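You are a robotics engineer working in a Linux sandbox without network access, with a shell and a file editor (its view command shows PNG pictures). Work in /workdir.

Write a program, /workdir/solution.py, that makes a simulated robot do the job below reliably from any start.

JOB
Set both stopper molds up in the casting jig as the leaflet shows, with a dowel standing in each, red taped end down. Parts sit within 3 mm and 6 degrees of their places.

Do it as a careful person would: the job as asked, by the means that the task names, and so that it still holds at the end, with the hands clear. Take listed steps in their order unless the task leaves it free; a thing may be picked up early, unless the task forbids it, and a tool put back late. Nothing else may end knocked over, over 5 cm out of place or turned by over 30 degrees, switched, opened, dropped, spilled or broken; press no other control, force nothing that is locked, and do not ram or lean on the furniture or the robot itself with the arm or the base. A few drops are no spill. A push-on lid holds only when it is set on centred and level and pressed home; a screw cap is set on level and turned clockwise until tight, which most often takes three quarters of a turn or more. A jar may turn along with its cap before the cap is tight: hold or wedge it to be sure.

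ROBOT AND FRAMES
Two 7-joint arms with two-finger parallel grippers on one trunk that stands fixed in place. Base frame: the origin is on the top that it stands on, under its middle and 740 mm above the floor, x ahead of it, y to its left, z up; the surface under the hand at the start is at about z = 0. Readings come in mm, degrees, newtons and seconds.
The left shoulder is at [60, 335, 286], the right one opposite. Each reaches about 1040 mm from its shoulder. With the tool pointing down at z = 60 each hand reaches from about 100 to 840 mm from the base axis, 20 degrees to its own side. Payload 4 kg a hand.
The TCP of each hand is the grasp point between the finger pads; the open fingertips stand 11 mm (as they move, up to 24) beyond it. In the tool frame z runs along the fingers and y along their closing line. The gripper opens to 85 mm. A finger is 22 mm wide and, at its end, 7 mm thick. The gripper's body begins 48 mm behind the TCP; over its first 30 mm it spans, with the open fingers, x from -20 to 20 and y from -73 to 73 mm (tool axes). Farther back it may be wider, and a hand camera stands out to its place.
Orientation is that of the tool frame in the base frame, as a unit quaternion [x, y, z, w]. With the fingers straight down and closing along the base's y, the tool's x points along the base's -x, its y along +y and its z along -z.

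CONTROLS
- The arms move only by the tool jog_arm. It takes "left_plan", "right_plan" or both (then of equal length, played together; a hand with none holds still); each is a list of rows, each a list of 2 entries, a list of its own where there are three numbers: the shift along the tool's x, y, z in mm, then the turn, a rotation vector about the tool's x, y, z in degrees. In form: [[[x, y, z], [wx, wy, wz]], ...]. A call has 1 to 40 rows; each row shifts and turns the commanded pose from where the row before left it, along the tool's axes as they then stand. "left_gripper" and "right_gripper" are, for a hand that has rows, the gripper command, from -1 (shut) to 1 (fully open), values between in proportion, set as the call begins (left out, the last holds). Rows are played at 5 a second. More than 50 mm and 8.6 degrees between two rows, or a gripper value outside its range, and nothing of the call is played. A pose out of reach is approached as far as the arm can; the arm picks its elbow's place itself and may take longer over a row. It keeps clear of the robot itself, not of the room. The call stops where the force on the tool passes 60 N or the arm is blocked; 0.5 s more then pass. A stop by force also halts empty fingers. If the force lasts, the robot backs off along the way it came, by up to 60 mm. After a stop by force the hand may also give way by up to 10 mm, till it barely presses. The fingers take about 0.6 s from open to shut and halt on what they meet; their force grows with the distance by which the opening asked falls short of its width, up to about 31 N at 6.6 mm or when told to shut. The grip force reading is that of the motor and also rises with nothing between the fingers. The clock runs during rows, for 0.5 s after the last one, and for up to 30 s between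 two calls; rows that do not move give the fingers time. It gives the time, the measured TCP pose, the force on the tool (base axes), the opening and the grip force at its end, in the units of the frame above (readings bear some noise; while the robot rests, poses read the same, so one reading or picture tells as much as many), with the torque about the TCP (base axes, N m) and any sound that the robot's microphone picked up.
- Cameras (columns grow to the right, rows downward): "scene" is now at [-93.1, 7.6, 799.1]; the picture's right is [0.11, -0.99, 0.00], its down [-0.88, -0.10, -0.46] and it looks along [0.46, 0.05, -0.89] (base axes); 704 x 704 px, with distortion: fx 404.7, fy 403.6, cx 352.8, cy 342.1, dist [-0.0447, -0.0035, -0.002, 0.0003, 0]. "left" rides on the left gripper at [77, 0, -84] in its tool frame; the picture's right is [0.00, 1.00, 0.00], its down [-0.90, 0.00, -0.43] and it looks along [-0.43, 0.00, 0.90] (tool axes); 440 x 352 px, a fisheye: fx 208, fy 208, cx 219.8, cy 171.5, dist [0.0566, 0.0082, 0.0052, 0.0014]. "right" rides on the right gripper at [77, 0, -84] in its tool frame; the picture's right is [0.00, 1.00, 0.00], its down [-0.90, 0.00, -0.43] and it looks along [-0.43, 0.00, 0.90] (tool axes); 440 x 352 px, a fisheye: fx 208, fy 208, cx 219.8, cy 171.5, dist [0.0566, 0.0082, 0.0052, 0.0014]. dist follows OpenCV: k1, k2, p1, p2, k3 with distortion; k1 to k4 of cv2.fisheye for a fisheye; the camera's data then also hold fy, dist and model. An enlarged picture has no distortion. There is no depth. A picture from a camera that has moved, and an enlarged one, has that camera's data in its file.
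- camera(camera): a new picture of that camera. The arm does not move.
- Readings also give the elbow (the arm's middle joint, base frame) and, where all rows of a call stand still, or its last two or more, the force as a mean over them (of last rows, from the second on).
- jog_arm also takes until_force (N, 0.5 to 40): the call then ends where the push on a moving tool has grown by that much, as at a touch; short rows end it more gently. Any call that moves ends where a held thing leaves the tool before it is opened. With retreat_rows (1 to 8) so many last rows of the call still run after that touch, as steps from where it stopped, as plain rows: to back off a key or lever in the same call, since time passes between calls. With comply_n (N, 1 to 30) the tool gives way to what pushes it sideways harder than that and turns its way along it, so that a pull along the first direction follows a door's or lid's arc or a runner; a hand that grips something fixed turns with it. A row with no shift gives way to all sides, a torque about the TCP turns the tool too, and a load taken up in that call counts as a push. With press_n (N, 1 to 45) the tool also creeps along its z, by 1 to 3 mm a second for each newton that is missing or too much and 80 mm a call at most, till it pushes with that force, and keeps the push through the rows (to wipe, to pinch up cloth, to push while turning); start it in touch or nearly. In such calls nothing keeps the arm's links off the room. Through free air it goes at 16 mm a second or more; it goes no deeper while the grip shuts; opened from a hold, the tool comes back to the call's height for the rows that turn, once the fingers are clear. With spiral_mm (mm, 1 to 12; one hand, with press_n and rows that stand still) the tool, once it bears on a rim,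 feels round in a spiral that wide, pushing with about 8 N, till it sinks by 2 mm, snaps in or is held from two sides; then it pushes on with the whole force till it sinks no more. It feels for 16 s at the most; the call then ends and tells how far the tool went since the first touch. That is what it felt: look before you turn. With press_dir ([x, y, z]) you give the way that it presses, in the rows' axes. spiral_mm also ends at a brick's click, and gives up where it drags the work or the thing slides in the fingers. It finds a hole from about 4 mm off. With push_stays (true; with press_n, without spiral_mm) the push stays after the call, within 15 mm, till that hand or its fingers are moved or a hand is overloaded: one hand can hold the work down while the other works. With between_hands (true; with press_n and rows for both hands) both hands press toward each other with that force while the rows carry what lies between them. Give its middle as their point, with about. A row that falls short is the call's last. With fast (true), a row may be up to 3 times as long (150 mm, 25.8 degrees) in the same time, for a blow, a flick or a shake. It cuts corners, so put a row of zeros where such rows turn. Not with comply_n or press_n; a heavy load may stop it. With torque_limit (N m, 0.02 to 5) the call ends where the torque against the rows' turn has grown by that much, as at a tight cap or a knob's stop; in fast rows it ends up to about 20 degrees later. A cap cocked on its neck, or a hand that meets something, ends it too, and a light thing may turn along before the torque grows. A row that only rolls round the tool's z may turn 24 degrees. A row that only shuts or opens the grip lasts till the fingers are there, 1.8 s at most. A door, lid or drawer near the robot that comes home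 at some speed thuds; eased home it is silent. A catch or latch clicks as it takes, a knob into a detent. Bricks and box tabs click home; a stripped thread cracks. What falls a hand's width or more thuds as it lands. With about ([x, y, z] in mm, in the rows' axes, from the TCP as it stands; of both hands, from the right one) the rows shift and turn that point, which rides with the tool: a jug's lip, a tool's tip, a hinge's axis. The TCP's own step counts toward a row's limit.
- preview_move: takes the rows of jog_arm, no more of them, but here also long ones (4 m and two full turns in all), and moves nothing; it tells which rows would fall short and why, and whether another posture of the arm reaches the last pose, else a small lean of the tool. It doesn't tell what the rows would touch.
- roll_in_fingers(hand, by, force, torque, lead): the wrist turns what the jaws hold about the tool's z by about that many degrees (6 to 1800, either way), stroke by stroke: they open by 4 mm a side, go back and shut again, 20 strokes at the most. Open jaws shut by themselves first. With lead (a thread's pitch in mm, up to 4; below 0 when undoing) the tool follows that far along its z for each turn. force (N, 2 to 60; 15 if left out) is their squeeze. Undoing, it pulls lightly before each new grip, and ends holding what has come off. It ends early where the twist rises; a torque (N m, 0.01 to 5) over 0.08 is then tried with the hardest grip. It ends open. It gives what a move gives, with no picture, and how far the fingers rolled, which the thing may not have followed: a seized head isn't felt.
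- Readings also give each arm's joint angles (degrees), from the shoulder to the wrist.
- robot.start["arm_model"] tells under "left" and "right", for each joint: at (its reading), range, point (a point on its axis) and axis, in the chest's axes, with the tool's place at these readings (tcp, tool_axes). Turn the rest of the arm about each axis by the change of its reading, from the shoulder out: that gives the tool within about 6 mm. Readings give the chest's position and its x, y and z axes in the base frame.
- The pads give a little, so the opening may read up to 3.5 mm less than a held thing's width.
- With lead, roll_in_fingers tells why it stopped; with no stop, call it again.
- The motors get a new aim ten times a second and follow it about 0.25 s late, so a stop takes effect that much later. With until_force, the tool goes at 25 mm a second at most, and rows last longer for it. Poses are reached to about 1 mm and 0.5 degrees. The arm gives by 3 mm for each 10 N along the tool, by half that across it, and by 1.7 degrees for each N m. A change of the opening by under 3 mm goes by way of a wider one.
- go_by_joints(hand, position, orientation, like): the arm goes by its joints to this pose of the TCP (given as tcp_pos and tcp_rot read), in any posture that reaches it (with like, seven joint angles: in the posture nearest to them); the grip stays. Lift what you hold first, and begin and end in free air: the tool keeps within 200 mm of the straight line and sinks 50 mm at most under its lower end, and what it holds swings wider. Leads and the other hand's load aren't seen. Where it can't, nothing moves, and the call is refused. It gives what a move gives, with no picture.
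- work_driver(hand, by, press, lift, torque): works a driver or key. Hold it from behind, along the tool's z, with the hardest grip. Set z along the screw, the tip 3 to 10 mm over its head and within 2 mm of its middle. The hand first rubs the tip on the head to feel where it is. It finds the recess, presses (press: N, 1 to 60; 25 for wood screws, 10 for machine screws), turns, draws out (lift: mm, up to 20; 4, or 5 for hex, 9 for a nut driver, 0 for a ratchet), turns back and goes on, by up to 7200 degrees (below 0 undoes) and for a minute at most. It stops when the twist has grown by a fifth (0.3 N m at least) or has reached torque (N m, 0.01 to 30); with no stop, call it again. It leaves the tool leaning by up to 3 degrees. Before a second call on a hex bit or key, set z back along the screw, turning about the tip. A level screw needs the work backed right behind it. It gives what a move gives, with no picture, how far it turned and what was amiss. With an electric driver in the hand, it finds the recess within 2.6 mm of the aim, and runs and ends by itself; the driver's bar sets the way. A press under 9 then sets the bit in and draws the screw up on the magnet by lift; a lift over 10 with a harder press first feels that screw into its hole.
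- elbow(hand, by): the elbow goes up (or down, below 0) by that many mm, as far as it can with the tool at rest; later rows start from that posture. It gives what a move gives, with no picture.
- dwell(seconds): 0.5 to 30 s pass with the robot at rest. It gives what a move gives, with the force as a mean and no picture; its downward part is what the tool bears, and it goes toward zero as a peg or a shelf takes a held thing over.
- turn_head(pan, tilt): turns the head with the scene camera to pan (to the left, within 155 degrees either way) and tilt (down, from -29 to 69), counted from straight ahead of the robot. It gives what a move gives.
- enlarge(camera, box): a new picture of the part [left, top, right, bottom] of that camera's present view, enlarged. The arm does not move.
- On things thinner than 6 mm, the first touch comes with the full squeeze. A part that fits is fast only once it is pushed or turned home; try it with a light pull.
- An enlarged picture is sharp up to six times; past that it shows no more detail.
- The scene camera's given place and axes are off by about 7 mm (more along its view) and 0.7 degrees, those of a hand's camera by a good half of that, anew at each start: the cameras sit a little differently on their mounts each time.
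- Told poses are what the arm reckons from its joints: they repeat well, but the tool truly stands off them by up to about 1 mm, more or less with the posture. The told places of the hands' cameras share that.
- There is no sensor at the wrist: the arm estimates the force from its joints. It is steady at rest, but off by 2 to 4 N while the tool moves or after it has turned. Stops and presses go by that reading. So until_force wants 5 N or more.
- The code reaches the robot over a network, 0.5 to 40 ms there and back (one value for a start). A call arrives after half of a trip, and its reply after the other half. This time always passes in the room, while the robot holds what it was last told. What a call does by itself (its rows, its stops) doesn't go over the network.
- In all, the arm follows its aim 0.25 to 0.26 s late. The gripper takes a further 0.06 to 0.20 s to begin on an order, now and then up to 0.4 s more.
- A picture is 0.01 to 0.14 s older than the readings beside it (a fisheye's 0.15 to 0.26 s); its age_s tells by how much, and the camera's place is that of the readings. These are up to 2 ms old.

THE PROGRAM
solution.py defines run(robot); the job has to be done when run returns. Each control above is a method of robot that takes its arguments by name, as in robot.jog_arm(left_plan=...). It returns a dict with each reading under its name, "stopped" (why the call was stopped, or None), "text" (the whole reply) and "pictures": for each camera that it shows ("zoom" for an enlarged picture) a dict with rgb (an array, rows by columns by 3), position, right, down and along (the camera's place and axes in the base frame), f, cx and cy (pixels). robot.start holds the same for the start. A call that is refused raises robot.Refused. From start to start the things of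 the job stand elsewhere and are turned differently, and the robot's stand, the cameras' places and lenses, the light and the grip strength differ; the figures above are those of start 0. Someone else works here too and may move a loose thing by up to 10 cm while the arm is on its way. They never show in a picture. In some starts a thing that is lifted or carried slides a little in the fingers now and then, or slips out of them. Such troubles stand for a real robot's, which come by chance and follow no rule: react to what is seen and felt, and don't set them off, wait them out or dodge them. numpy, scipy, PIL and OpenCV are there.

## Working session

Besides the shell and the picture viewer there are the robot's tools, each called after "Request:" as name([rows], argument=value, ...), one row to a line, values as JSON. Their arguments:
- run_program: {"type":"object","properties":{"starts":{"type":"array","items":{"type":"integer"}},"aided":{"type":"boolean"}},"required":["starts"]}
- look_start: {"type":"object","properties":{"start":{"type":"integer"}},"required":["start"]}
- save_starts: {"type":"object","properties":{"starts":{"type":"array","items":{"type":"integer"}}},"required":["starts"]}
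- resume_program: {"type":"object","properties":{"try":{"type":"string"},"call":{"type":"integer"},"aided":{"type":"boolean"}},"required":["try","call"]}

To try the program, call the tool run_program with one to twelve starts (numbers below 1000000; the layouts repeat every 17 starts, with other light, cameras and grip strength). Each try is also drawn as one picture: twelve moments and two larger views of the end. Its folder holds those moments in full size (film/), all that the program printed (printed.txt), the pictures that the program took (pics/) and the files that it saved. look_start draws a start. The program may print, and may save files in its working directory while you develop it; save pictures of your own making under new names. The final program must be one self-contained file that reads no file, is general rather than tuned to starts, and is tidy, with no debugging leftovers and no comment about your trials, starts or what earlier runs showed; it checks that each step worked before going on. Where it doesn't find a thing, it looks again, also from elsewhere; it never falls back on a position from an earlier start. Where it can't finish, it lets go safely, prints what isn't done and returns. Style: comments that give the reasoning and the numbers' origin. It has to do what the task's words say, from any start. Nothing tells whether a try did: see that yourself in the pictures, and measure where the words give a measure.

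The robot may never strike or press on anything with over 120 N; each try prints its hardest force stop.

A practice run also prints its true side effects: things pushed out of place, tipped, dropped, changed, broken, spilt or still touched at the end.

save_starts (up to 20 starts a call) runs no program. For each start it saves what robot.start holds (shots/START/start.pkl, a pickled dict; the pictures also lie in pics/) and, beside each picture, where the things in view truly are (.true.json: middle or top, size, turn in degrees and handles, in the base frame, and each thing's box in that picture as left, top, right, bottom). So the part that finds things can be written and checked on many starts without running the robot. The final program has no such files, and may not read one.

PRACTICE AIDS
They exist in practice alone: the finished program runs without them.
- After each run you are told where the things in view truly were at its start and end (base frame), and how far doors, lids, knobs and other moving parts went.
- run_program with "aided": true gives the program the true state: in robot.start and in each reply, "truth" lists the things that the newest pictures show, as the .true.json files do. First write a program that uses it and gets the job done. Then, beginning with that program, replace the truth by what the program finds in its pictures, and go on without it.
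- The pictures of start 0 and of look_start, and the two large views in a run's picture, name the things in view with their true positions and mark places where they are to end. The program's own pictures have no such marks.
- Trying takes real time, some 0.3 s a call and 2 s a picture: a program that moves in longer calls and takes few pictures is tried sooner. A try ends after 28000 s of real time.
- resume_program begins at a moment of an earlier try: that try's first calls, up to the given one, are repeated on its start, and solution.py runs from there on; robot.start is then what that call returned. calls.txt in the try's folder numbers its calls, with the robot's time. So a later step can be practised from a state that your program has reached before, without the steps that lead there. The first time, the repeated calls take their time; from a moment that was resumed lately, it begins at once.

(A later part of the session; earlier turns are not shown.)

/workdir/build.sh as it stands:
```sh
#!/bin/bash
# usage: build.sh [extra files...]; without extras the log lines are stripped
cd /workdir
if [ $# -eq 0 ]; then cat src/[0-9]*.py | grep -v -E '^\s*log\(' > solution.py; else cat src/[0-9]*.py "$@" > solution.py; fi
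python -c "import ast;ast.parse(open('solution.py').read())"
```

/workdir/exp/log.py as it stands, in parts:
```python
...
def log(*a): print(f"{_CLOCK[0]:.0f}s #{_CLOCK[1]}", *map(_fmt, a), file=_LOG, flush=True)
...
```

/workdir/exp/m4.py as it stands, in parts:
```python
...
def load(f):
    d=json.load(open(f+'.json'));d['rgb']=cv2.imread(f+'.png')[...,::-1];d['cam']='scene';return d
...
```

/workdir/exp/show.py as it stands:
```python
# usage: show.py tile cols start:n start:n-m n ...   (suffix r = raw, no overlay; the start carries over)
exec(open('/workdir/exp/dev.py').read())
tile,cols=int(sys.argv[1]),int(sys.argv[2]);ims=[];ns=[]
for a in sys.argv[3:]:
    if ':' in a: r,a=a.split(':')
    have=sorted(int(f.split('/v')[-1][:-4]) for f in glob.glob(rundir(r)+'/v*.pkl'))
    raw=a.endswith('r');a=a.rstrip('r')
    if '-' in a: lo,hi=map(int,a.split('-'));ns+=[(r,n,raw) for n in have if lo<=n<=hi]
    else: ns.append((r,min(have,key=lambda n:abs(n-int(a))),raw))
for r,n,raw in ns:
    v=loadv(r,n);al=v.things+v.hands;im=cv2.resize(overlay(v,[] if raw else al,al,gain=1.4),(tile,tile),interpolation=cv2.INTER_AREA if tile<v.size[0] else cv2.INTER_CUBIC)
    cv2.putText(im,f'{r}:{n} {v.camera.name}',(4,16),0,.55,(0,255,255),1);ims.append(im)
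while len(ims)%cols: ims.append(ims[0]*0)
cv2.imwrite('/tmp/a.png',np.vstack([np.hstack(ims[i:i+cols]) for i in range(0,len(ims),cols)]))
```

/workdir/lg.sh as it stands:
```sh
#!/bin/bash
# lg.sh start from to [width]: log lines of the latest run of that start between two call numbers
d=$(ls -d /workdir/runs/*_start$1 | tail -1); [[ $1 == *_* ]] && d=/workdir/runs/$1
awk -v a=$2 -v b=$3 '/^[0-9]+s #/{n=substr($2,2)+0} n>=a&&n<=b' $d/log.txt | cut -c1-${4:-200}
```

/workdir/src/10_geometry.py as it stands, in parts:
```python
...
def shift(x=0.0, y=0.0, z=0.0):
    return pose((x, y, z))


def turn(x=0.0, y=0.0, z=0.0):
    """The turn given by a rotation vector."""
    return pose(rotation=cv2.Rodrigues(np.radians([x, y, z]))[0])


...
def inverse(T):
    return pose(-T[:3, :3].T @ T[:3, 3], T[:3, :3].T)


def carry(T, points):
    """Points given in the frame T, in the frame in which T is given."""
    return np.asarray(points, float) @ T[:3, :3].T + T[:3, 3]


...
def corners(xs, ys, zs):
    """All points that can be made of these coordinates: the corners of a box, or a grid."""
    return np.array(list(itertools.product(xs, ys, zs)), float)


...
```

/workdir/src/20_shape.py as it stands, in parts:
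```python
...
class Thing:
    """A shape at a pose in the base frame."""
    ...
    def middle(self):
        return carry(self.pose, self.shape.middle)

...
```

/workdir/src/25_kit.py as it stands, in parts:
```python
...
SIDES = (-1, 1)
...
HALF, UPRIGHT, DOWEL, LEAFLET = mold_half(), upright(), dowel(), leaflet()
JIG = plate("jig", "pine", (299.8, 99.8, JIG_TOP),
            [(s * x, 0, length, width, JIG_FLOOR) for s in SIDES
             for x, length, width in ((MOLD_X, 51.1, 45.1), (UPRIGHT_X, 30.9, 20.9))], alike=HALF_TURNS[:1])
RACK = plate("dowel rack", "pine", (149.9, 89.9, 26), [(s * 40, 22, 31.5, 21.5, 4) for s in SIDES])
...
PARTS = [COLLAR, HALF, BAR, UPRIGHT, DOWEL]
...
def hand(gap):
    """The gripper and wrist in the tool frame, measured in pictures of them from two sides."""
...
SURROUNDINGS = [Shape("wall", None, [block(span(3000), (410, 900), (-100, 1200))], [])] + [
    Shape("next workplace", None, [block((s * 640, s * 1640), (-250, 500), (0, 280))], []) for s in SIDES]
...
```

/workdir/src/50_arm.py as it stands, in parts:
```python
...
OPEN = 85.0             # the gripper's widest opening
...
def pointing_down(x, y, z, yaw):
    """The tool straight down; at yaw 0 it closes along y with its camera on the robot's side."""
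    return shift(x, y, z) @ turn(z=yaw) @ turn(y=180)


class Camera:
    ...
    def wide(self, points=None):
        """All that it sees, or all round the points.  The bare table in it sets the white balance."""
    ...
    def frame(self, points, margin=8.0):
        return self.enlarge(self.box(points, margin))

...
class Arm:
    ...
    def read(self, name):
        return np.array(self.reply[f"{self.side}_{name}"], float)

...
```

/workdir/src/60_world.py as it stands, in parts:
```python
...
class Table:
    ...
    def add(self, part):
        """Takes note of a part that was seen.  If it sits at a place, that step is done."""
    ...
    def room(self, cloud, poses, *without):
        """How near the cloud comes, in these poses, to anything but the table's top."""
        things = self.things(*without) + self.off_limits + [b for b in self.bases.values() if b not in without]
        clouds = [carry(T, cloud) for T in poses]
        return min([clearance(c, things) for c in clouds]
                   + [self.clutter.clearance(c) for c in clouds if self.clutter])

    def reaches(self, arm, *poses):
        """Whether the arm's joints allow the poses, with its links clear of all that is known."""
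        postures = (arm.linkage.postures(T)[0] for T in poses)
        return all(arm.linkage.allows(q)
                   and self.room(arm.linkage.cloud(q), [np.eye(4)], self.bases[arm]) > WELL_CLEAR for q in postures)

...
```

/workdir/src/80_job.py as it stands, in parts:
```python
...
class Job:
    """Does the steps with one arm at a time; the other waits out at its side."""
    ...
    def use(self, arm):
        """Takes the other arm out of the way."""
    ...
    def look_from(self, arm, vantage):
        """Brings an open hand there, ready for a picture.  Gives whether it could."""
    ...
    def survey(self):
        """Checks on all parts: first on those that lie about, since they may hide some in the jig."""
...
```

Request:
run_program(starts=[0,4,5,8,11,13], aided=true)

```text
start 0: the program ran to its end; ended at 896 s after 562 calls; force stops 0; side effects: none; picture: runs/030_start0/film.png
truly, at the start (base frame, mm): mold half middle [184.0, 180.0, 23.0], turned -45.0 degrees; mold half middle [455.0, 284.0, 23.0], turned -117.0 degrees; mold half middle [449.0, 10.0, 23.0], turned -157.0 degrees; mold half middle [239.0, 415.0, 23.0], turned -42.0 degrees; mold collar middle [381.0, 279.0, 10.0], turned 92.0 degrees; upright middle [302.0, -271.0, 62.0], turned 99.0 degrees; taped dowel middle [350.0, -235.0, 89.0], turned -90.0 degrees; upright middle [460.0, -89.0, 62.0], turned 3.0 degrees; taped dowel middle [350.0, -315.0, 89.0], turned -90.0 degrees; bridge bar middle [156.0, -32.0, 10.0], turned 57.0 degrees; leaflet middle [604.0, -20.0, 133.0], turned -90.0 degrees; brass post middle [392.0, -440.0, 93.0], turned -90.0 degrees; long stem middle [392.0, -480.0, 55.0], turned -90.0 degrees; short stem middle [348.0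, -460.0, 35.0], turned -90.0 degrees; long stem middle [392.0, -520.0, 55.0], turned -90.0 degrees; brass post middle [392.0, -560.0, 93.0], turned -90.0 degrees
truly, at the end (base frame, mm): mold half middle [324.0, -68.0, 33.0], turned -90.0 degrees; mold half middle [346.0, -68.0, 33.0], turned 90.0 degrees; mold half middle [324.0, 28.0, 33.0], turned -90.0 degrees; mold half middle [346.0, 28.0, 33.0], turned 90.0 degrees; mold collar middle [335.0, -20.0, 34.0], turned -90.0 degrees; upright middle [335.0, 98.0, 72.0], turned 90.0 degrees; taped dowel middle [336.0, 28.0, 107.0], turned -90.0 degrees; upright middle [335.0, -138.0, 72.0], turned 90.0 degrees; taped dowel middle [336.0, -67.0, 107.0], turned -90.0 degrees; bridge bar middle [335.0, -20.0, 120.0], turned -90.0 degrees; raindrop middle [243.0, -674.0, 18.0], turned -90.0 degrees; walnut base middle [335.0, -760.0, 13.0], turned -90.0 degrees; raindrop middle [243.0, -618.0, 18.0], turned -90.0 degrees; red scrap tray middle [330.0, 730.0, 13.0], turned -90.0 degrees; amber pane middle [415.0, 928.0, 56.0], turned 0.0 degrees; brass post middle [392.0, -560.0, 93.0], turned -90.0 degrees
left upright: the part left the fingers
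All ten parts are seen at their places.

start 4: the program ran to its end; ended at 1230 s after 1280 calls; force stops 0; side effects: none; picture: runs/030_start4/film.png
truly, at the start (base frame, mm): mold half middle [255.0, 271.0, 23.0], turned -119.0 degrees; mold half middle [185.0, 97.0, 23.0], turned -12.0 degrees; mold half middle [412.0, 30.0, 23.0], turned -155.0 degrees; mold half middle [399.0, 382.0, 23.0], turned 168.0 degrees; mold collar middle [400.0, 268.0, 10.0], turned -137.0 degrees; upright middle [267.0, -321.0, 62.0], turned -63.0 degrees; taped dowel middle [350.0, -235.0, 89.0], turned -90.0 degrees; upright middle [445.0, -104.0, 62.0], turned 99.0 degrees; taped dowel middle [350.0, -315.0, 89.0], turned -90.0 degrees; bridge bar middle [151.0, -152.0, 10.0], turned 53.0 degrees; leaflet middle [616.0, -1.0, 133.0], turned -92.0 degrees; brass post middle [392.0, -440.0, 93.0], turned -90.0 degrees; long stem middle [392.0, -480.0, 55.0], turned -90.0 degrees; short stem middle [348.0, -460.0, 35.0], turned -90.0 degrees
truly, at the end (base frame, mm): mold half middle [346.0, -68.0, 33.0], turned 90.0 degrees; mold half middle [324.0, -68.0, 33.0], turned -90.0 degrees; mold half middle [346.0, 28.0, 33.0], turned 90.0 degrees; mold half middle [324.0, 28.0, 33.0], turned -90.0 degrees; mold collar middle [335.0, -20.0, 34.0], turned 90.0 degrees; upright middle [335.0, -138.0, 72.0], turned 90.0 degrees; taped dowel middle [335.0, 28.0, 107.0], turned -103.0 degrees; upright middle [335.0, 98.0, 72.0], turned -90.0 degrees; taped dowel middle [335.0, -67.0, 107.0], turned -90.0 degrees; bridge bar middle [334.0, -19.0, 120.0], turned -90.0 degrees; raindrop middle [243.0, -674.0, 18.0], turned -90.0 degrees; walnut base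 middle [335.0, -760.0, 13.0], turned -90.0 degrees; lantern roof middle [415.0, 980.0, 138.0], turned -90.0 degrees; raindrop middle [243.0, -618.0, 18.0], turned -90.0 degrees; red scrap tray middle [330.0, 730.0, 13.0], turned -90.0 degrees; thumb nut middle [467.0, 928.0, 131.0], turned -90.0 degrees
right upright: the part left the fingers
right upright: the part left the fingers
right upright: there is no clear way for the arm
All ten parts are seen at their places.

start 5: the program ran to its end; ended at 958 s after 926 calls; force stops 0; side effects: none; picture: runs/030_start5/film.png
truly, at the start (base frame, mm): mold half middle [69.0, 185.0, 23.0], turned -75.0 degrees; mold half middle [100.0, 64.0, 23.0], turned 40.0 degrees; mold half middle [315.0, 205.0, 23.0], turned -95.0 degrees; mold half middle [167.0, 314.0, 23.0], turned 127.0 degrees; mold collar middle [442.0, 409.0, 10.0], turned 142.0 degrees; upright middle [410.0, -296.0, 62.0], turned -96.0 degrees; taped dowel middle [250.0, -135.0, 89.0], turned -90.0 degrees; upright middle [448.0, -217.0, 62.0], turned 112.0 degrees; taped dowel middle [250.0, -215.0, 89.0], turned -90.0 degrees; bridge bar middle [370.0, 61.0, 10.0], turned -89.0 degrees; leaflet middle [516.0, 57.0, 133.0], turned -91.0 degrees; brass post middle [292.0, -340.0, 93.0], turned -90.0 degrees
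truly, at the end (base frame, mm): mold half middle [224.0, 32.0, 33.0], turned -90.0 degrees; mold half middle [246.0, 32.0, 33.0], turned 90.0 degrees; mold half middle [224.0, 128.0, 33.0], turned -90.0 degrees; mold half middle [246.0, 128.0, 33.0], turned 90.0 degrees; mold collar middle [235.0, 80.0, 34.0], turned -90.0 degrees; upright middle [235.0, -38.0, 72.0], turned 90.0 degrees; taped dowel middle [235.0, 128.0, 107.0], turned -89.0 degrees; upright middle [235.0, 198.0, 72.0], turned -90.0 degrees; taped dowel middle [234.0, 32.0, 107.0], turned -90.0 degrees; bridge bar middle [235.0, 80.0, 120.0], turned 90.0 degrees; red scrap tray middle [230.0, 830.0, 13.0], turned -90.0 degrees; amber pane middle [370.0, 845.0, 52.0], turned -90.0 degrees; walnut base middle [235.0, -660.0, 13.0], turned -90.0 degrees; raindrop middle [143.0, -574.0, 18.0], turned -90.0 degrees; lantern frame middle [315.0, 1080.0, 107.0], turned -90.0 degrees; amber pane middle [315.0, 1028.0, 56.0], turned 0.0 degrees
bridge bar: there is no clear way for the arm
All ten parts are seen at their places.

start 8: the program ran to its end; ended at 1418 s after 1545 calls; force stops 0; side effects: none; picture: runs/030_start8/film.png
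truly, at the start (base frame, mm): mold half middle [412.0, 158.0, 23.0], turned 104.0 degrees; mold half middle [269.0, 174.0, 23.0], turned -37.0 degrees; mold half middle [116.0, 32.0, 23.0], turned 59.0 degrees; mold half middle [160.0, 280.0, 23.0], turned 178.0 degrees; mold collar middle [289.0, 352.0, 10.0], turned -11.0 degrees; upright middle [151.0, -153.0, 62.0], turned -61.0 degrees; taped dowel middle [300.0, -235.0, 89.0], turned -90.0 degrees; upright middle [129.0, -265.0, 62.0], turned 6.0 degrees; taped dowel middle [300.0, -315.0, 89.0], turned -90.0 degrees; bridge bar middle [178.0, 30.0, 10.0], turned 88.0 degrees; leaflet middle [519.0, -130.0, 133.0], turned -91.0 degrees; brass post middle [342.0, -440.0, 93.0], turned -90.0 degrees; long stem middle [342.0, -480.0, 55.0], turned -90.0 degrees; short stem middle [298.0, -460.0, 35.0], turned -90.0 degrees; long stem middle [342.0, -520.0, 55.0], turned -90.0 degrees; brass post middle [342.0, -560.0, 93.0], turned -90.0 degrees
truly, at the end (base frame, mm): mold half middle [274.0, -68.0, 33.0], turned -89.0 degrees; mold half middle [273.0, 28.0, 33.0], turned -90.0 degrees; mold half middle [296.0, -68.0, 33.0], turned 91.0 degrees; mold half middle [296.0, 28.0, 33.0], turned 91.0 degrees; mold collar middle [285.0, -20.0, 34.0], turned -89.0 degrees; upright middle [520.0, 82.0, 13.0], turned 71.0 degrees; taped dowel middle [300.0, -235.0, 89.0], turned -90.0 degrees; upright middle [285.0, 98.0, 72.0], turned -90.0 degrees; taped dowel middle [300.0, -315.0, 89.0], turned -90.0 degrees; bridge bar middle [460.0, 389.0, 10.0], turned -46.0 degrees; raindrop middle [193.0, -674.0, 18.0], turned -90.0 degrees; walnut base middle [285.0, -760.0, 13.0], turned -90.0 degrees; lantern frame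 middle [365.0, 980.0, 107.0], turned -90.0 degrees; red scrap tray middle [280.0, 730.0, 13.0], turned -90.0 degrees; raindrop middle [193.0, -618.0, 18.0], turned -90.0 degrees; amber pane middle [365.0, 928.0, 56.0], turned 0.0 degrees
collar: the part is not where the hand expected it
left upright: the part left the fingers
right upright: the part left the fingers
Stopping: no upright is to be seen.
Not done: right upright, bridge bar, left dowel, right dowel.

start 11: the program ran to its end; ended at 1672 s after 554 calls; force stops 0; side effects: none; picture: runs/030_start11/film.png
truly, at the start (base frame, mm): mold half middle [347.0, 368.0, 23.0], turned -58.0 degrees; mold half middle [460.0, 123.0, 23.0], turned 3.0 degrees; mold half middle [452.0, 449.0, 23.0], turned -88.0 degrees; mold half middle [450.0, 345.0, 23.0], turned -98.0 degrees; mold collar middle [186.0, 338.0, 10.0], turned 96.0 degrees; upright middle [423.0, 32.0, 62.0], turned -36.0 degrees; taped dowel middle [350.0, -135.0, 89.0], turned -90.0 degrees; upright middle [222.0, -135.0, 62.0], turned -6.0 degrees; taped dowel middle [350.0, -215.0, 89.0], turned -90.0 degrees; bridge bar middle [212.0, 34.0, 10.0], turned 85.0 degrees; leaflet middle [607.0, 105.0, 133.0], turned -93.0 degrees; brass post middle [392.0, -340.0, 93.0], turned -90.0 degrees
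truly, at the end (base frame, mm): mold half middle [346.0, 128.0, 33.0], turned 90.0 degrees; mold half middle [324.0, 32.0, 33.0], turned -90.0 degrees; mold half middle [346.0, 32.0, 33.0], turned 90.0 degrees; mold half middle [324.0, 128.0, 33.0], turned -90.0 degrees; mold collar middle [335.0, 79.0, 34.0], turned -90.0 degrees; upright middle [335.0, 198.0, 72.0], turned 90.0 degrees; taped dowel middle [334.0, 128.0, 107.0], turned -90.0 degrees; upright middle [335.0, -38.0, 72.0], turned 90.0 degrees; taped dowel middle [334.0, 32.0, 107.0], turned -90.0 degrees; bridge bar middle [335.0, 80.0, 120.0], turned -90.0 degrees; red scrap tray middle [330.0, 830.0, 13.0], turned -90.0 degrees; walnut base middle [335.0, -660.0, 13.0], turned -90.0 degrees; raindrop middle [243.0, -574.0, 18.0], turned -90.0 degrees
collar: the part is not where the hand expected it
All ten parts are seen at their places.

start 13: the program ran to its end; ended at 1722 s after 583 calls; force stops 0; side effects: none; picture: runs/030_start13/film.png
truly, at the start (base frame, mm): mold half middle [234.0, 111.0, 23.0], turned -148.0 degrees; mold half middle [258.0, 226.0, 23.0], turned 145.0 degrees; mold half middle [373.0, 339.0, 23.0], turned -150.0 degrees; mold half middle [240.0, 330.0, 23.0], turned -88.0 degrees; mold collar middle [391.0, 193.0, 10.0], turned 113.0 degrees; upright middle [238.0, -88.0, 62.0], turned -21.0 degrees; taped dowel middle [350.0, -235.0, 89.0], turned -90.0 degrees; upright middle [485.0, -292.0, 62.0], turned 159.0 degrees; taped dowel middle [350.0, -315.0, 89.0], turned -90.0 degrees; bridge bar middle [109.0, -75.0, 10.0], turned 88.0 degrees; leaflet middle [603.0, -14.0, 133.0], turned -97.0 degrees; brass post middle [392.0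, -440.0, 93.0], turned -90.0 degrees
truly, at the end (base frame, mm): mold half middle [346.0, -68.0, 33.0], turned 90.0 degrees; mold half middle [346.0, 28.0, 33.0], turned 90.0 degrees; mold half middle [324.0, 28.0, 33.0], turned -90.0 degrees; mold half middle [324.0, -68.0, 33.0], turned -90.0 degrees; mold collar middle [335.0, -20.0, 34.0], turned -90.0 degrees; upright middle [335.0, 98.0, 72.0], turned 90.0 degrees; taped dowel middle [335.0, 27.0, 107.0], turned -89.0 degrees; upright middle [335.0, -138.0, 72.0], turned -90.0 degrees; taped dowel middle [335.0, -68.0, 107.0], turned -77.0 degrees; bridge bar middle [335.0, -20.0, 120.0], turned -90.0 degrees; raindrop middle [243.0, -674.0, 18.0], turned -90.0 degrees; walnut base middle [335.0, -760.0, 13.0], turned -90.0 degrees; raindrop middle [243.0, -618.0, 18.0], turned -90.0 degrees; lantern roof middle [415.0, 980.0, 138.0], turned -90.0 degrees; red scrap tray middle [330.0, 730.0, 13.0], turned -90.0 degrees; thumb nut middle [467.0, 928.0, 131.0], turned -90.0 degrees
left rear mold half: the part left the fingers
All ten parts are seen at their places.
```

```bash
cd /workdir; for s in 0 4 5 8 11 13; do echo "== $s: $(grep 'find_fixtures.*leaflet 3' runs/030_start$s/log.txt | grep -o '<leaflet' | wc -l) $(grep -E 'STAGE (guard|piece|no|trou)' runs/030_start$s/log.txt | tr '\n' ' ')"; grep STAGED runs/030_start$s/log.txt | grep -o -E "<(bridge bar|collar|mold half)[^>]*>" | grep -v -E "up \[-?0 -?0 1\]" | tr '\n' ' '; echo; done; grep -n -E "^[0-9]+s #[0-9]+ !|choose|STOPPED|inspect|anyhow|search" runs/030_start8/log.txt | tail -42| cut -c1-200
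```

```text
== 0: 4 104s #70 STAGE trouble Trouble('there is no clear way for the arm') 127s #84 STAGE no plan bridge bar 127s #84 STAGE no plan collar 206s #113 STAGE no plan mold half 
<mold half [199.4 180.5 11.35] yaw 90.2 up [-0 1 -0]> 
== 4: 4 69s #57 STAGE no plan bridge bar 69s #57 STAGE no plan collar 144s #85 STAGE no plan mold half 144s #85 STAGE piecewise 
<mold half [198.4 179.9 11.24] yaw 90.1 up [-0 1 -0]> 
== 5: 4 121s #79 STAGE no plan collar 205s #106 STAGE no plan mold half 205s #106 STAGE piecewise 
<mold half [339.2 388.2 11.14] yaw -45.1 up [-0 1 0]> 
== 8: 4 122s #81 STAGE no plan collar 226s #138 STAGE piecewise 
<mold half [448.6 257.9 23.2] yaw -0.0 up [-0 0 -1]> 
== 11: 4 77s #55 STAGE no plan bridge bar 77s #55 STAGE no plan collar 235s #122 STAGE guard 
<mold half [449.7 103.4 23.5] yaw 179.9 up [0 -0 -1]> 
== 13: 4 69s #57 STAGE no plan bridge bar 69s #57 STAGE no plan collar 182s #112 STAGE guard 
<mold half [450.8 336.6 23.2] yaw -0.4 up [-0 0 -1]> 
44:69s #57 > search [collar mold half bridge bar upright dowel]
116:226s #138 choose -> Plan(right <mold half [160.7 280.9 23.5] yaw 177.9 up [0 -0 1]> tcp [182.5 280.1 44.9] lean 15/15 cam -2/-90 w 22 gc 4.0 open 42 cost 8.4) (2.2)
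132:283s #199 choose -> Plan(right <mold half [116.1 32.3 23.5] yaw 59.4 up [-0 0 1]> tcp [125.8 48.6 45.3] lean 0/0 cam 59/90 w 22 gc 4.0 open 42 cost 5.4) (1.6)
147:335s #256 choose -> Plan(right <mold half [269.6 174.0 23.3] yaw -37.5 up [-0 0 1]> tcp [267.8 171.6 42.1] lean 0/0 cam 53/-0 w 50 gc 0.0 open 70 cost 4.3) (1.1)
165:385s #307 choose -> Plan(left <mold half [448.6 257.9 23.2] yaw -0.0 up [-0 0 -1]> tcp [448.6 273.3 24.6] lean 45/45 cam -90/-135 w 50 gc 2.5 open 70 cost 14.0) (0.8)
189:462s #395 choose -> Plan(left <mold half [444.0 253.0 11.2] yaw -45.2 up [-0 -1 -0]> tcp [451.9 260.8 26.0] lean 0/0 cam -135/-90 w 50 gc 1.0 open 70 cost 1.5) (3.4)
214:517s #454 choose -> Plan(left <mold half [450.2 249.4 10.86] yaw 0.1 up [0 -1 -0]> tcp [450.2 265.9 25.0] lean 45/45 cam -90/-135 w 50 gc 1.7 open 70 cost 13.0) (1.9)
237:574s #521 choose -> Plan(left <mold half [453.2 262.1 23.3] yaw -45.0 up [-0 -0 1]> tcp [451.1 259.9 42.0] lean 0/0 cam -135/180 w 50 gc 0.0 open 70 cost 1.6) (0.1)
254:630s #573 choose -> Plan(left <collar [290.2 353.2 9.62] yaw 169.3 up [-0 -0 1]> tcp [314.8 348.5 22.7] lean 0/0 cam -11/90 w 54 gc 2.5 open 74 cost 4.1) (0.1)
259:652s #597 > inspect collar [288.9 352.5 10.59]
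263:678s #638   anyhow <collar [309.2 300.3 9.96] yaw 171.1 up [-0 0 -1]> q0.94 f1.00 e719
264:678s #638 ! attempt Trouble('the part is not where the hand expected it')
266:678s #638 choose -> Plan(left <collar [309.2 300.3 9.96] yaw 171.1 up [-0 0 -1]> tcp [309.2 300.3 23.0] lean 0/0 cam -9/-90 w 54 gc 0.0 open 74 cost 1.6) (0.1)
285:764s #696 choose -> Plan(left <upright [151.8 -153.2 62.4] yaw 118.5 up [0 0 1]> tcp [151.9 -153.3 89.2] lean 0/0 cam -61/90 w 20 gc 0.0 open 40 cost 0.4) (1.1)
294:788s #724 ! travel Trouble('the part left the fingers')
295:788s #724 ! attempt Trouble('the part left the fingers')
309:804s #754 choose -> Plan(left <upright [128.7 -264.5 62.5] yaw 5.6 up [-0 0 1]> tcp [130.8 -264.3 89.9] lean 30/30 cam 6/-90 w 20 gc 0.7 open 40 cost 12.4) (2.7)
326:861s #816 choose -> Plan(left <upright [134.0 -68.4 14.44] yaw -115.8 up [-1 0.01 0]> tcp [118.3 -65.5 29.3] lean 0/0 cam -10/180 w 20 gc 1.0 open 40 cost 3.9) (4.3)
349:920s #898 choose -> Plan(left <upright [394.3 179.4 14.91] yaw -176.8 up [-1 -0 -0]> tcp [414.4 179.3 29.7] lean 30/60 cam -0/90 w 20 gc 1.7 open 40 cost 11.7) (2.6)
372:986s #991 choose -> Plan(left <upright [451.5 261.0 62.2] yaw 89.7 up [0 -0 1]> tcp [451.5 260.9 89.1] lean 0/0 cam -90/90 w 20 gc 0.0 open 40 cost 0.9) (0.1)
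380:1017s #1026 ! travel Trouble('the part left the fingers')
381:1017s #1026 ! attempt Trouble('the part left the fingers')
387:1029s #1046 > inspect upright [483.6 98.6 20.0]
390:1053s #1079   anyhow <upright [471.6 90.2 54.4] yaw 160.3 up [-0.09 -0.34 0.94]> q0.41 f0.78 e-5
391:1053s #1079 > inspect upright [483.9 99.5 20.0]
392:1053s #1079 > inspect upright [438.8 88.4 0]
396:1098s #1127   anyhow <upright [462.5 89.9 64.0] yaw -21.3 up [0.16 -0.34 -0.93]> q0.47 f0.73 e22
405:1121s #1149 choose -> None (0.0)
410:1121s #1151 > inspect upright [483.5 98.6 20.0]
413:1144s #1184   anyhow <upright [466.2 91.3 55.8] yaw 157.4 up [-0.23 -0.34 0.91]> q0.36 f0.81 e-20
414:1144s #1184 > inspect upright [483.9 99.4 20.0]
422:1168s #1206 > search [upright]
428:1216s #1280 > inspect upright [257.2 498.6 20.0]
432:1248s #1331   anyhow <upright [320.7 492.9 34.3] yaw -86.8 up [0.93 -0.38 -0.02]> q0.39 f0.47 e24
435:1272s #1353 > inspect upright [490.3 97.8 20.0]
443:1325s #1428 > inspect upright [493.7 96.0 20.0]
447:1353s #1468 > inspect upright [347.1 -222.5 20.0]
451:1382s #1509   anyhow <upright [353.3 -286.7 20.7] yaw 0.6 up [0.07 -1 0.03]> q0.79 f0.99 e159
454:1411s #1535 choose -> None (0.0)
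```

```bash
cd /workdir && ./lg.sh 8 1020 1128 200 | grep -v placed; ls runs/030_start8/v10[4-9]*.pkl runs/030_start8/v11[0-2]*.pkl | xargs -n1 basename | tr '\n' ' '; grep -E "^(1079) " runs/030_start8/truth.log | grep -o "('upright[^)]*)\|('leaflet[^)]*)"
```

```text
1016s #1025 SOUND thud
1017s #1026 ! travel Trouble('the part left the fingers')
1017s #1026 ! attempt Trouble('the part left the fingers')
1017s #1026 > survey
1017s #1026 > travel T([150.0 790.0 380.0] cam -30 lean 0)
1029s #1046   confirm <dowel [301.3 -235.2 87.7] yaw -90.1 up [-0 -0.01 1]> <dowel [301.4 -234.9 87.7] yaw -90.1 up [-0 -0.01 1]> q1.00 f0.97 e17
1029s #1046   confirm <dowel [301.1 -315.4 87.6] yaw -89.9 up [-0 -0.01 1]> <dowel [301.4 -314.9 87.6] yaw -89.9 up [-0 -0.01 1]> q1.00 f0.97 e17
1029s #1046   confirm <bridge bar [460.1 389.9 9.59] yaw 134.1 up [-0 -0 1]> <bridge bar [460.3 390.2 9.95] yaw 134.2 up [0 -0 1]> q1.00 f1.00 e77
1029s #1046 > inspect upright [483.6 98.6 20.0]
1029s #1047 > travel T([490.6 91.5 235.0] cam -45 lean 0)
1044s #1063 > travel T([476.5 91.5 235.0] cam -135 lean 0)
1053s #1079   anyhow <upright [471.6 90.2 54.4] yaw 160.3 up [-0.09 -0.34 0.94]> q0.41 f0.78 e-5
1053s #1079 > inspect upright [483.9 99.5 20.0]
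1053s #1079 > inspect upright [438.8 88.4 0]
1053s #1079 > travel T([150.0 790.0 380.0] cam -30 lean 0)
1076s #1096 > travel T([445.8 81.3 235.0] cam -45 lean 0)
1088s #1112 > travel T([431.7 81.3 235.0] cam -135 lean 0)
1098s #1127   anyhow <upright [462.5 89.9 64.0] yaw -21.3 up [0.16 -0.34 -0.93]> q0.47 f0.73 e22
1098s #1127 > travel T([150.0 790.0 380.0] cam -30 lean 0)
v1045.pkl v1046.pkl v1047.pkl v1063.pkl v1079.pkl v108.pkl v109.pkl v1096.pkl v110.pkl v1112.pkl v1127.pkl ('upright', [520.0, 82.0, 13.0], 71.0, 88)
('upright', [285.0, 98.0, 72.0], -90.0, 0)
('leaflet', [519.0, -130.0, 133.0], -91.0, 0)
```

```bash
cd /workdir && python exp/show.py 480 3 030_start8:1045 1047r 1063r 1079r 1112r 1127r
```

```text
(no output)
```

View /tmp/a.png

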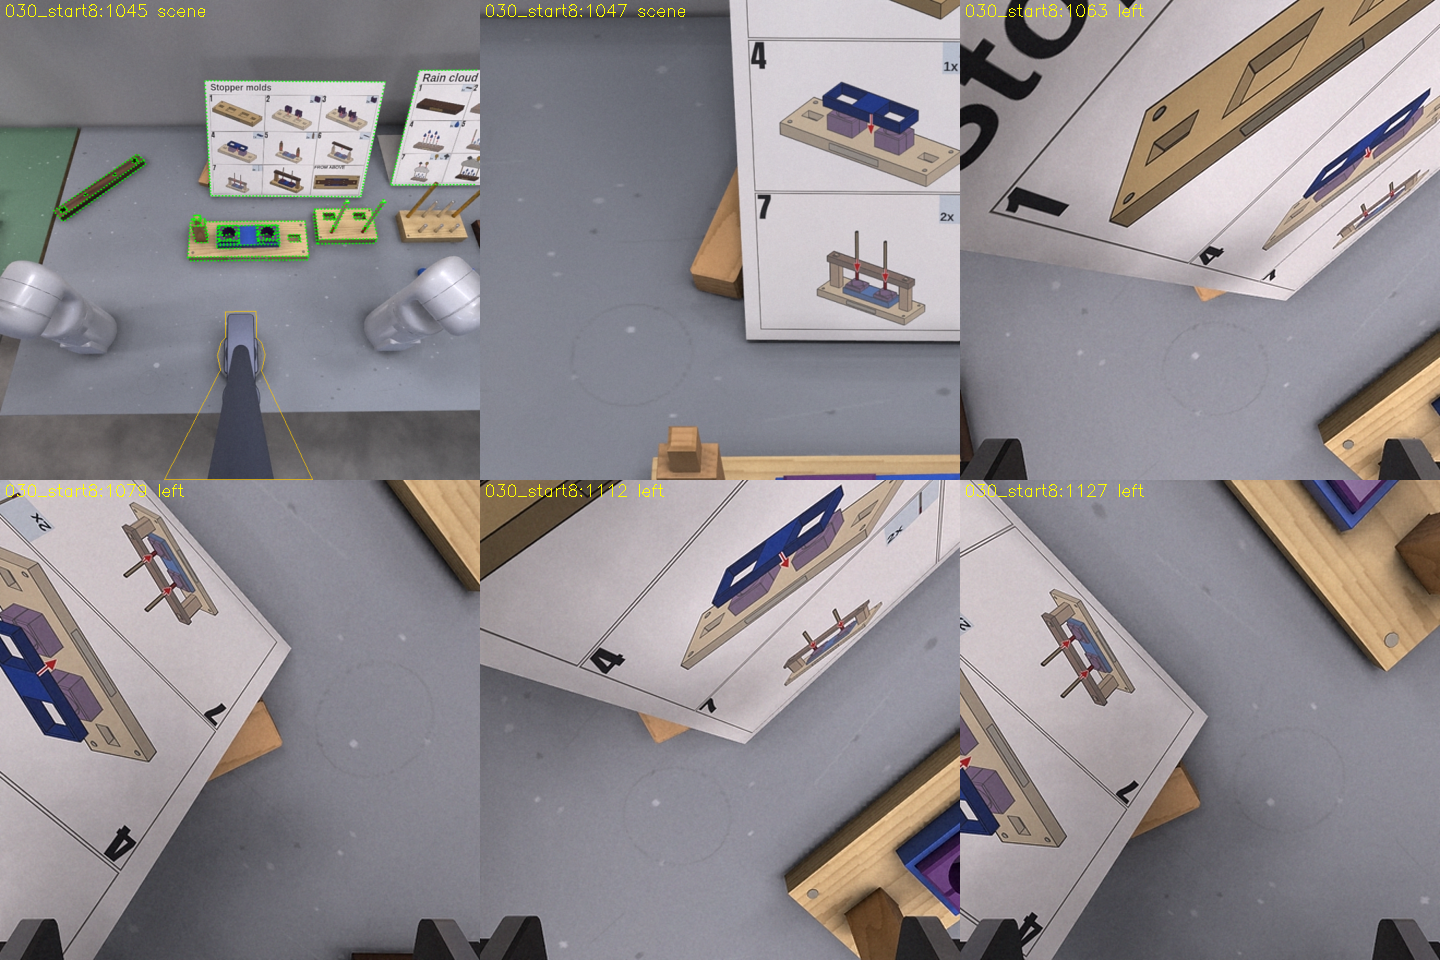

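```bash
cd /workdir && cat > /tmp/lf2.py <<'EOF'
exec(open('/workdir/exp/sim.py').read())
import glob
# hand views that look at a leaflet's side from outside
out=[]
for d in sorted(glob.glob('/workdir/runs/02[7-9]_*')+glob.glob('/workdir/runs/030_*')):
    for f in glob.glob(d+'/v*.pkl'):
        p=pickle.load(open(f,'rb'))
        if p['name']=='scene': continue
        P=p['told']@p['correction']
        for n,T in p['things']:
            if n!='leaflet': continue
            e=carry(inverse(T),P[:3,3])
            if abs(e[0])>290:
                pts=carry(inverse(P)@T,np.array([[np.sign(e[0])*200,y,z] for y,z in((20,0),(150,0),(100,100))]))
                uv=pts[:,:2]/pts[:,2:]*p['f']
                if (pts[:,2]>0).all() and (np.abs(uv)<[p['cx'],p['cy']]).all(): out.append((round(e[2]/(abs(e[0])-210),2),d.split('/')[-1],f.split('/v')[-1][:-4],e.round()))
out.sort(key=lambda o:o[0])
for o in out[:14]: print(o)
EOF
python /tmp/lf2.py
```

```text
(np.float64(0.16), '030_start8', '114', array([-1059.,   -54.,   134.]))
(np.float64(0.18), '027_start37', '61', array([-1187.,  -221.,   173.]))
(np.float64(0.19), '030_start13', '199', array([-1183.,   -40.,   183.]))
(np.float64(0.19), '030_start13', '258', array([-1177.,   -42.,   181.]))
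(np.float64(0.19), '030_start13', '89', array([-1187.,   -42.,   183.]))
(np.float64(0.2), '030_start11', '225', array([-886.,  -52.,  134.]))
(np.float64(0.21), '028_start14', '481', array([-1101.,  -215.,   188.]))
(np.float64(0.21), '030_start11', '59', array([-904.,  -58.,  149.]))
(np.float64(0.24), '030_start5', '736', array([-956., -235.,  183.]))
(np.float64(0.27), '030_start4', '61', array([-935., -273.,  199.]))
(np.float64(0.3), '028_start7', '371', array([-1062.,   -46.,   257.]))
(np.float64(0.31), '028_start3', '128', array([-1046.,   -43.,   261.]))
(np.float64(0.33), '027_start37', '122', array([-1037.,   -66.,   275.]))
(np.float64(0.35), '030_start4', '196', array([-966., -306.,  263.]))
```

```bash
cd /workdir && cat > /tmp/side.py <<'EOF'

def _prep(self):
    Job.search = lambda s, x: None; Job.inspect = lambda s, a, b: None
    _prepare(self)
    L = min([t for t in self.table.fixed if t.shape is LEAFLET], key=lambda t: abs(t.middle[1]))
    spot = carry(L.pose, [-200, 80, 20]); arm = self.arms[0]
    for yaw, tilt, back in ((90, 30, 190), (50, 20, 200), (125, 20, 200), (-90, 60, 200)):
        # camera looks at the spot
        T = pointing_down(*spot, yaw) @ turn(y=(tilt if yaw > 0 else -tilt)) @ shift(z=-back)
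        for T in (pointing_down(*spot, yaw + 180) @ turn(y=s * tilt) @ shift(z=-back) for s in SIDES):
            if T[1, 3] > spot[1] and self.table.reaches(arm, T) and self.table.room(hand(OPEN).cloud, [T]) > 15 and self.look_from(arm, T):
                log('SIDE', T, arm.camera.frame(carry(L.pose, corners((-260, -100), (0, 200), (0, 150)))))
    self.use(None)
_prepare = Job.prepare; Job.prepare = _prep; Job.work = lambda s: None
EOF
./build.sh exp/log.py /tmp/side.py; sed -n 1040,1048p runs/030_start8/calls.txt | cut -c1-100
```

```text
1040 1026.5 s jog_arm
1041 1026.5 s preview_move
1042 1027.7 s jog_arm
1043 1027.7 s preview_move
1044 1029.1 s jog_arm
1045 1029.1 s enlarge
1046 1029.2 s enlarge
1047 1030.0 s enlarge
1048 1030.4 s preview_move
```

Request:
resume_program(try="030_start8", call=1044, aided=true)

```text
start 8: the program ran to its end; ended at 1029 s after 0 calls; force stops 0; side effects: none; picture: runs/031_start8/film.png
truly, at the start (base frame, mm): mold half middle [412.0, 158.0, 23.0], turned 104.0 degrees; mold half middle [269.0, 174.0, 23.0], turned -37.0 degrees; mold half middle [116.0, 32.0, 23.0], turned 59.0 degrees; mold half middle [160.0, 280.0, 23.0], turned 178.0 degrees; mold collar middle [289.0, 352.0, 10.0], turned -11.0 degrees; upright middle [151.0, -153.0, 62.0], turned -61.0 degrees; taped dowel middle [300.0, -235.0, 89.0], turned -90.0 degrees; upright middle [129.0, -265.0, 62.0], turned 6.0 degrees; taped dowel middle [300.0, -315.0, 89.0], turned -90.0 degrees; bridge bar middle [178.0, 30.0, 10.0], turned 88.0 degrees; leaflet middle [519.0, -130.0, 133.0], turned -91.0 degrees; brass post middle [342.0, -440.0, 93.0], turned -90.0 degrees; long stem middle [342.0, -480.0, 55.0], turned -90.0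 degrees; short stem middle [298.0, -460.0, 35.0], turned -90.0 degrees; long stem middle [342.0, -520.0, 55.0], turned -90.0 degrees; brass post middle [342.0, -560.0, 93.0], turned -90.0 degrees
truly, at the end (base frame, mm): mold half middle [274.0, -68.0, 33.0], turned -89.0 degrees; mold half middle [273.0, 28.0, 33.0], turned -90.0 degrees; mold half middle [296.0, -68.0, 33.0], turned 91.0 degrees; mold half middle [296.0, 28.0, 33.0], turned 91.0 degrees; mold collar middle [285.0, -20.0, 34.0], turned -89.0 degrees; upright middle [520.0, 82.0, 13.0], turned 71.0 degrees; taped dowel middle [300.0, -235.0, 89.0], turned -90.0 degrees; upright middle [285.0, 98.0, 72.0], turned -90.0 degrees; taped dowel middle [300.0, -315.0, 89.0], turned -90.0 degrees; bridge bar middle [460.0, 389.0, 10.0], turned -46.0 degrees; raindrop middle [193.0, -674.0, 18.0], turned -90.0 degrees; walnut base middle [285.0, -760.0, 13.0], turned -90.0 degrees; lantern frame middle [365.0, 980.0, 107.0], turned -90.0 degrees; red scrap tray middle [280.0, 730.0, 13.0], turned -90.0 degrees; raindrop middle [193.0, -618.0, 18.0], turned -90.0 degrees; amber pane middle [365.0, 928.0, 56.0], turned 0.0 degrees
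EXC ^^^^^^^^^^^^
  File "solution.py", line 1166, in __init__
    self.camera = Camera(robot, side, arms)
                  ~~~~~~^^^^^^^^^^^^^^^^^^^
  File "solution.py", line 1027, in __init__
    self.lens = robot.start["pictures"][name]
                ~~~~~~~~~~~~~~~~~~~~~~~^^^^^^
KeyError: 'left'
```

```bash
cd /workdir && python - <<'EOF'
import pickle,numpy as np
s=pickle.load(open('shots/8/start.pkl','rb'))
def plain(o):
    if isinstance(o,dict): return {k:plain(v) for k,v in o.items()}
    if isinstance(o,np.ndarray): return o.tolist()
    return o
open('exp/resume.py','w').write(f'''

# ---- development only: fills in what a resumed start lacks ----
_run3 = run
def run(robot):
    s = robot.start; s.setdefault('arm_model', {plain(s['arm_model'])!r})
    s['pictures'] = {{c: robot.camera(camera=c)['pictures'][c] for c in ('scene', 'left', 'right')}}
    _CLOCK[1] = 3
    _run3(robot)
''')
EOF
./build.sh exp/log.py /tmp/side.py exp/resume.py
```

```text
(no output)
```

Request:
resume_program(try="030_start8", call=1044, aided=true)

```text
start 8: the program ran to its end; ended at 1046 s after 23 calls; force stops 0; side effects: none; picture: runs/032_start8/film.png
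truly, at the start (base frame, mm): mold half middle [412.0, 158.0, 23.0], turned 104.0 degrees; mold half middle [269.0, 174.0, 23.0], turned -37.0 degrees; mold half middle [116.0, 32.0, 23.0], turned 59.0 degrees; mold half middle [160.0, 280.0, 23.0], turned 178.0 degrees; mold collar middle [289.0, 352.0, 10.0], turned -11.0 degrees; upright middle [151.0, -153.0, 62.0], turned -61.0 degrees; taped dowel middle [300.0, -235.0, 89.0], turned -90.0 degrees; upright middle [129.0, -265.0, 62.0], turned 6.0 degrees; taped dowel middle [300.0, -315.0, 89.0], turned -90.0 degrees; bridge bar middle [178.0, 30.0, 10.0], turned 88.0 degrees; leaflet middle [519.0, -130.0, 133.0], turned -91.0 degrees; brass post middle [342.0, -440.0, 93.0], turned -90.0 degrees; long stem middle [342.0, -480.0, 55.0], turned -90.0 degrees; short stem middle [298.0, -460.0, 35.0], turned -90.0 degrees; long stem middle [342.0, -520.0, 55.0], turned -90.0 degrees; brass post middle [342.0, -560.0, 93.0], turned -90.0 degrees
truly, at the end (base frame, mm): mold half middle [274.0, -68.0, 33.0], turned -89.0 degrees; mold half middle [273.0, 28.0, 33.0], turned -90.0 degrees; mold half middle [296.0, -68.0, 33.0], turned 91.0 degrees; mold half middle [296.0, 28.0, 33.0], turned 91.0 degrees; mold collar middle [285.0, -20.0, 34.0], turned -89.0 degrees; upright middle [520.0, 82.0, 13.0], turned 71.0 degrees; taped dowel middle [300.0, -235.0, 89.0], turned -90.0 degrees; upright middle [285.0, 98.0, 72.0], turned -90.0 degrees; taped dowel middle [300.0, -315.0, 89.0], turned -90.0 degrees; bridge bar middle [460.0, 389.0, 10.0], turned -46.0 degrees; thumb nut middle [313.0, 1032.0, 131.0], turned -90.0 degrees; lantern roof middle [365.0, 980.0, 138.0], turned -90.0 degrees; raindrop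 middle [193.0, -674.0, 18.0], turned -90.0 degrees; thumb nut middle [417.0, 928.0, 131.0], turned -90.0 degrees; walnut base middle [285.0, -760.0, 13.0], turned -90.0 degrees; lantern frame middle [365.0, 980.0, 107.0], turned -90.0 degrees
Stopping: the casting jig is not to be seen.
Not done: left rear mold half, right rear mold half, left front mold half, right front mold half, collar, left upright, right upright, bridge bar, left dowel, right dowel.
```

```bash
cd /workdir && cat > exp/mkresume.py <<'EOF'
# mkresume.py rundir n -> /tmp/state.py : replaces prepare by the state known at picture n
import pickle,sys,glob,numpy as np
d='/workdir/runs/'+sys.argv[1];n=int(sys.argv[2])
p=pickle.load(open(f'{d}/v{n}.pkl','rb'));cams={}
for k in sorted(int(f.split('/v')[-1][:-4]) for f in glob.glob(d+'/v*.pkl')):
    if k<=n: q=pickle.load(open(f'{d}/v{k}.pkl','rb'));cams[q['name']]=(q['correction'].tolist(),q['grey'].tolist())
open('/tmp/state.py','w').write(f'''

def _prepare(self):
    t = self.table; S = {{s.name: s for s in PARTS + [JIG, RACK, LEAFLET]}}
    things = [Thing(S[n], np.array(T)) for n, T in {[(a,T.tolist()) for a,T in p['things']]!r} if n in S]
    for c in [self.eyes.head] + [a.camera for a in self.arms]: c.correction, c.grey = map(np.array, {cams!r}[c.name])
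    t.jig = [x for x in things if x.shape is JIG][0]; t.rack = [x for x in things if x.shape is RACK][0]
    t.fixed += [x for x in things if x.shape not in PARTS]; t.off_limits = [Thing(s, t.jig.pose) for s in SURROUNDINGS]
    for x in things:
        if x.shape in PARTS: t.add(x)
    self.eyes.head.wide(); self.survey()
Job.prepare = _prepare
''')
EOF
python exp/mkresume.py 030_start8 1045; ./build.sh exp/log.py /tmp/state.py /tmp/side.py exp/resume.py
```

```text
(no output)
```

Request:
resume_program(try="030_start8", call=1044, aided=true)

```text
start 8: the program ran to its end; ended at 1056 s after 27 calls; force stops 0; side effects: none; picture: runs/033_start8/film.png
truly, at the start (base frame, mm): mold half middle [412.0, 158.0, 23.0], turned 104.0 degrees; mold half middle [269.0, 174.0, 23.0], turned -37.0 degrees; mold half middle [116.0, 32.0, 23.0], turned 59.0 degrees; mold half middle [160.0, 280.0, 23.0], turned 178.0 degrees; mold collar middle [289.0, 352.0, 10.0], turned -11.0 degrees; upright middle [151.0, -153.0, 62.0], turned -61.0 degrees; taped dowel middle [300.0, -235.0, 89.0], turned -90.0 degrees; upright middle [129.0, -265.0, 62.0], turned 6.0 degrees; taped dowel middle [300.0, -315.0, 89.0], turned -90.0 degrees; bridge bar middle [178.0, 30.0, 10.0], turned 88.0 degrees; leaflet middle [519.0, -130.0, 133.0], turned -91.0 degrees; brass post middle [342.0, -440.0, 93.0], turned -90.0 degrees; long stem middle [342.0, -480.0, 55.0], turned -90.0 degrees; short stem middle [298.0, -460.0, 35.0], turned -90.0 degrees; long stem middle [342.0, -520.0, 55.0], turned -90.0 degrees; brass post middle [342.0, -560.0, 93.0], turned -90.0 degrees
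truly, at the end (base frame, mm): mold half middle [274.0, -68.0, 33.0], turned -89.0 degrees; mold half middle [273.0, 28.0, 33.0], turned -90.0 degrees; mold half middle [296.0, -68.0, 33.0], turned 91.0 degrees; mold half middle [296.0, 28.0, 33.0], turned 91.0 degrees; mold collar middle [285.0, -20.0, 34.0], turned -89.0 degrees; upright middle [520.0, 82.0, 13.0], turned 71.0 degrees; taped dowel middle [300.0, -235.0, 89.0], turned -90.0 degrees; upright middle [285.0, 98.0, 72.0], turned -90.0 degrees; taped dowel middle [300.0, -315.0, 89.0], turned -90.0 degrees; bridge bar middle [460.0, 389.0, 10.0], turned -46.0 degrees; thumb nut middle [313.0, 1032.0, 131.0], turned -90.0 degrees; lantern roof middle [365.0, 980.0, 138.0], turned -90.0 degrees; raindrop middle [193.0, -674.0, 18.0], turned -90.0 degrees; thumb nut middle [417.0, 928.0, 131.0], turned -90.0 degrees; walnut base middle [285.0, -760.0, 13.0], turned -90.0 degrees; lantern frame middle [365.0, 980.0, 107.0], turned -90.0 degrees
Not done: right upright, bridge bar, left dowel, right dowel.
```

```bash
cd /workdir && grep SIDE runs/033_start8/log.txt; python exp/show.py 600 3 033_start8:$(grep SIDE runs/033_start8/log.txt | grep -o 'pic[0-9]*' | sed 's/pic//' | tr '\n' ' ')
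```

```text
1038s #16 SIDE T([510.1 165.9 184.5] cam 90 lean 30) pic16
1041s #20 SIDE T([470.9 127.0 207.9] cam 125 lean 20) pic20
1049s #24 SIDE T([510.1 244.1 120.0] cam -90 lean 60) pic24
```

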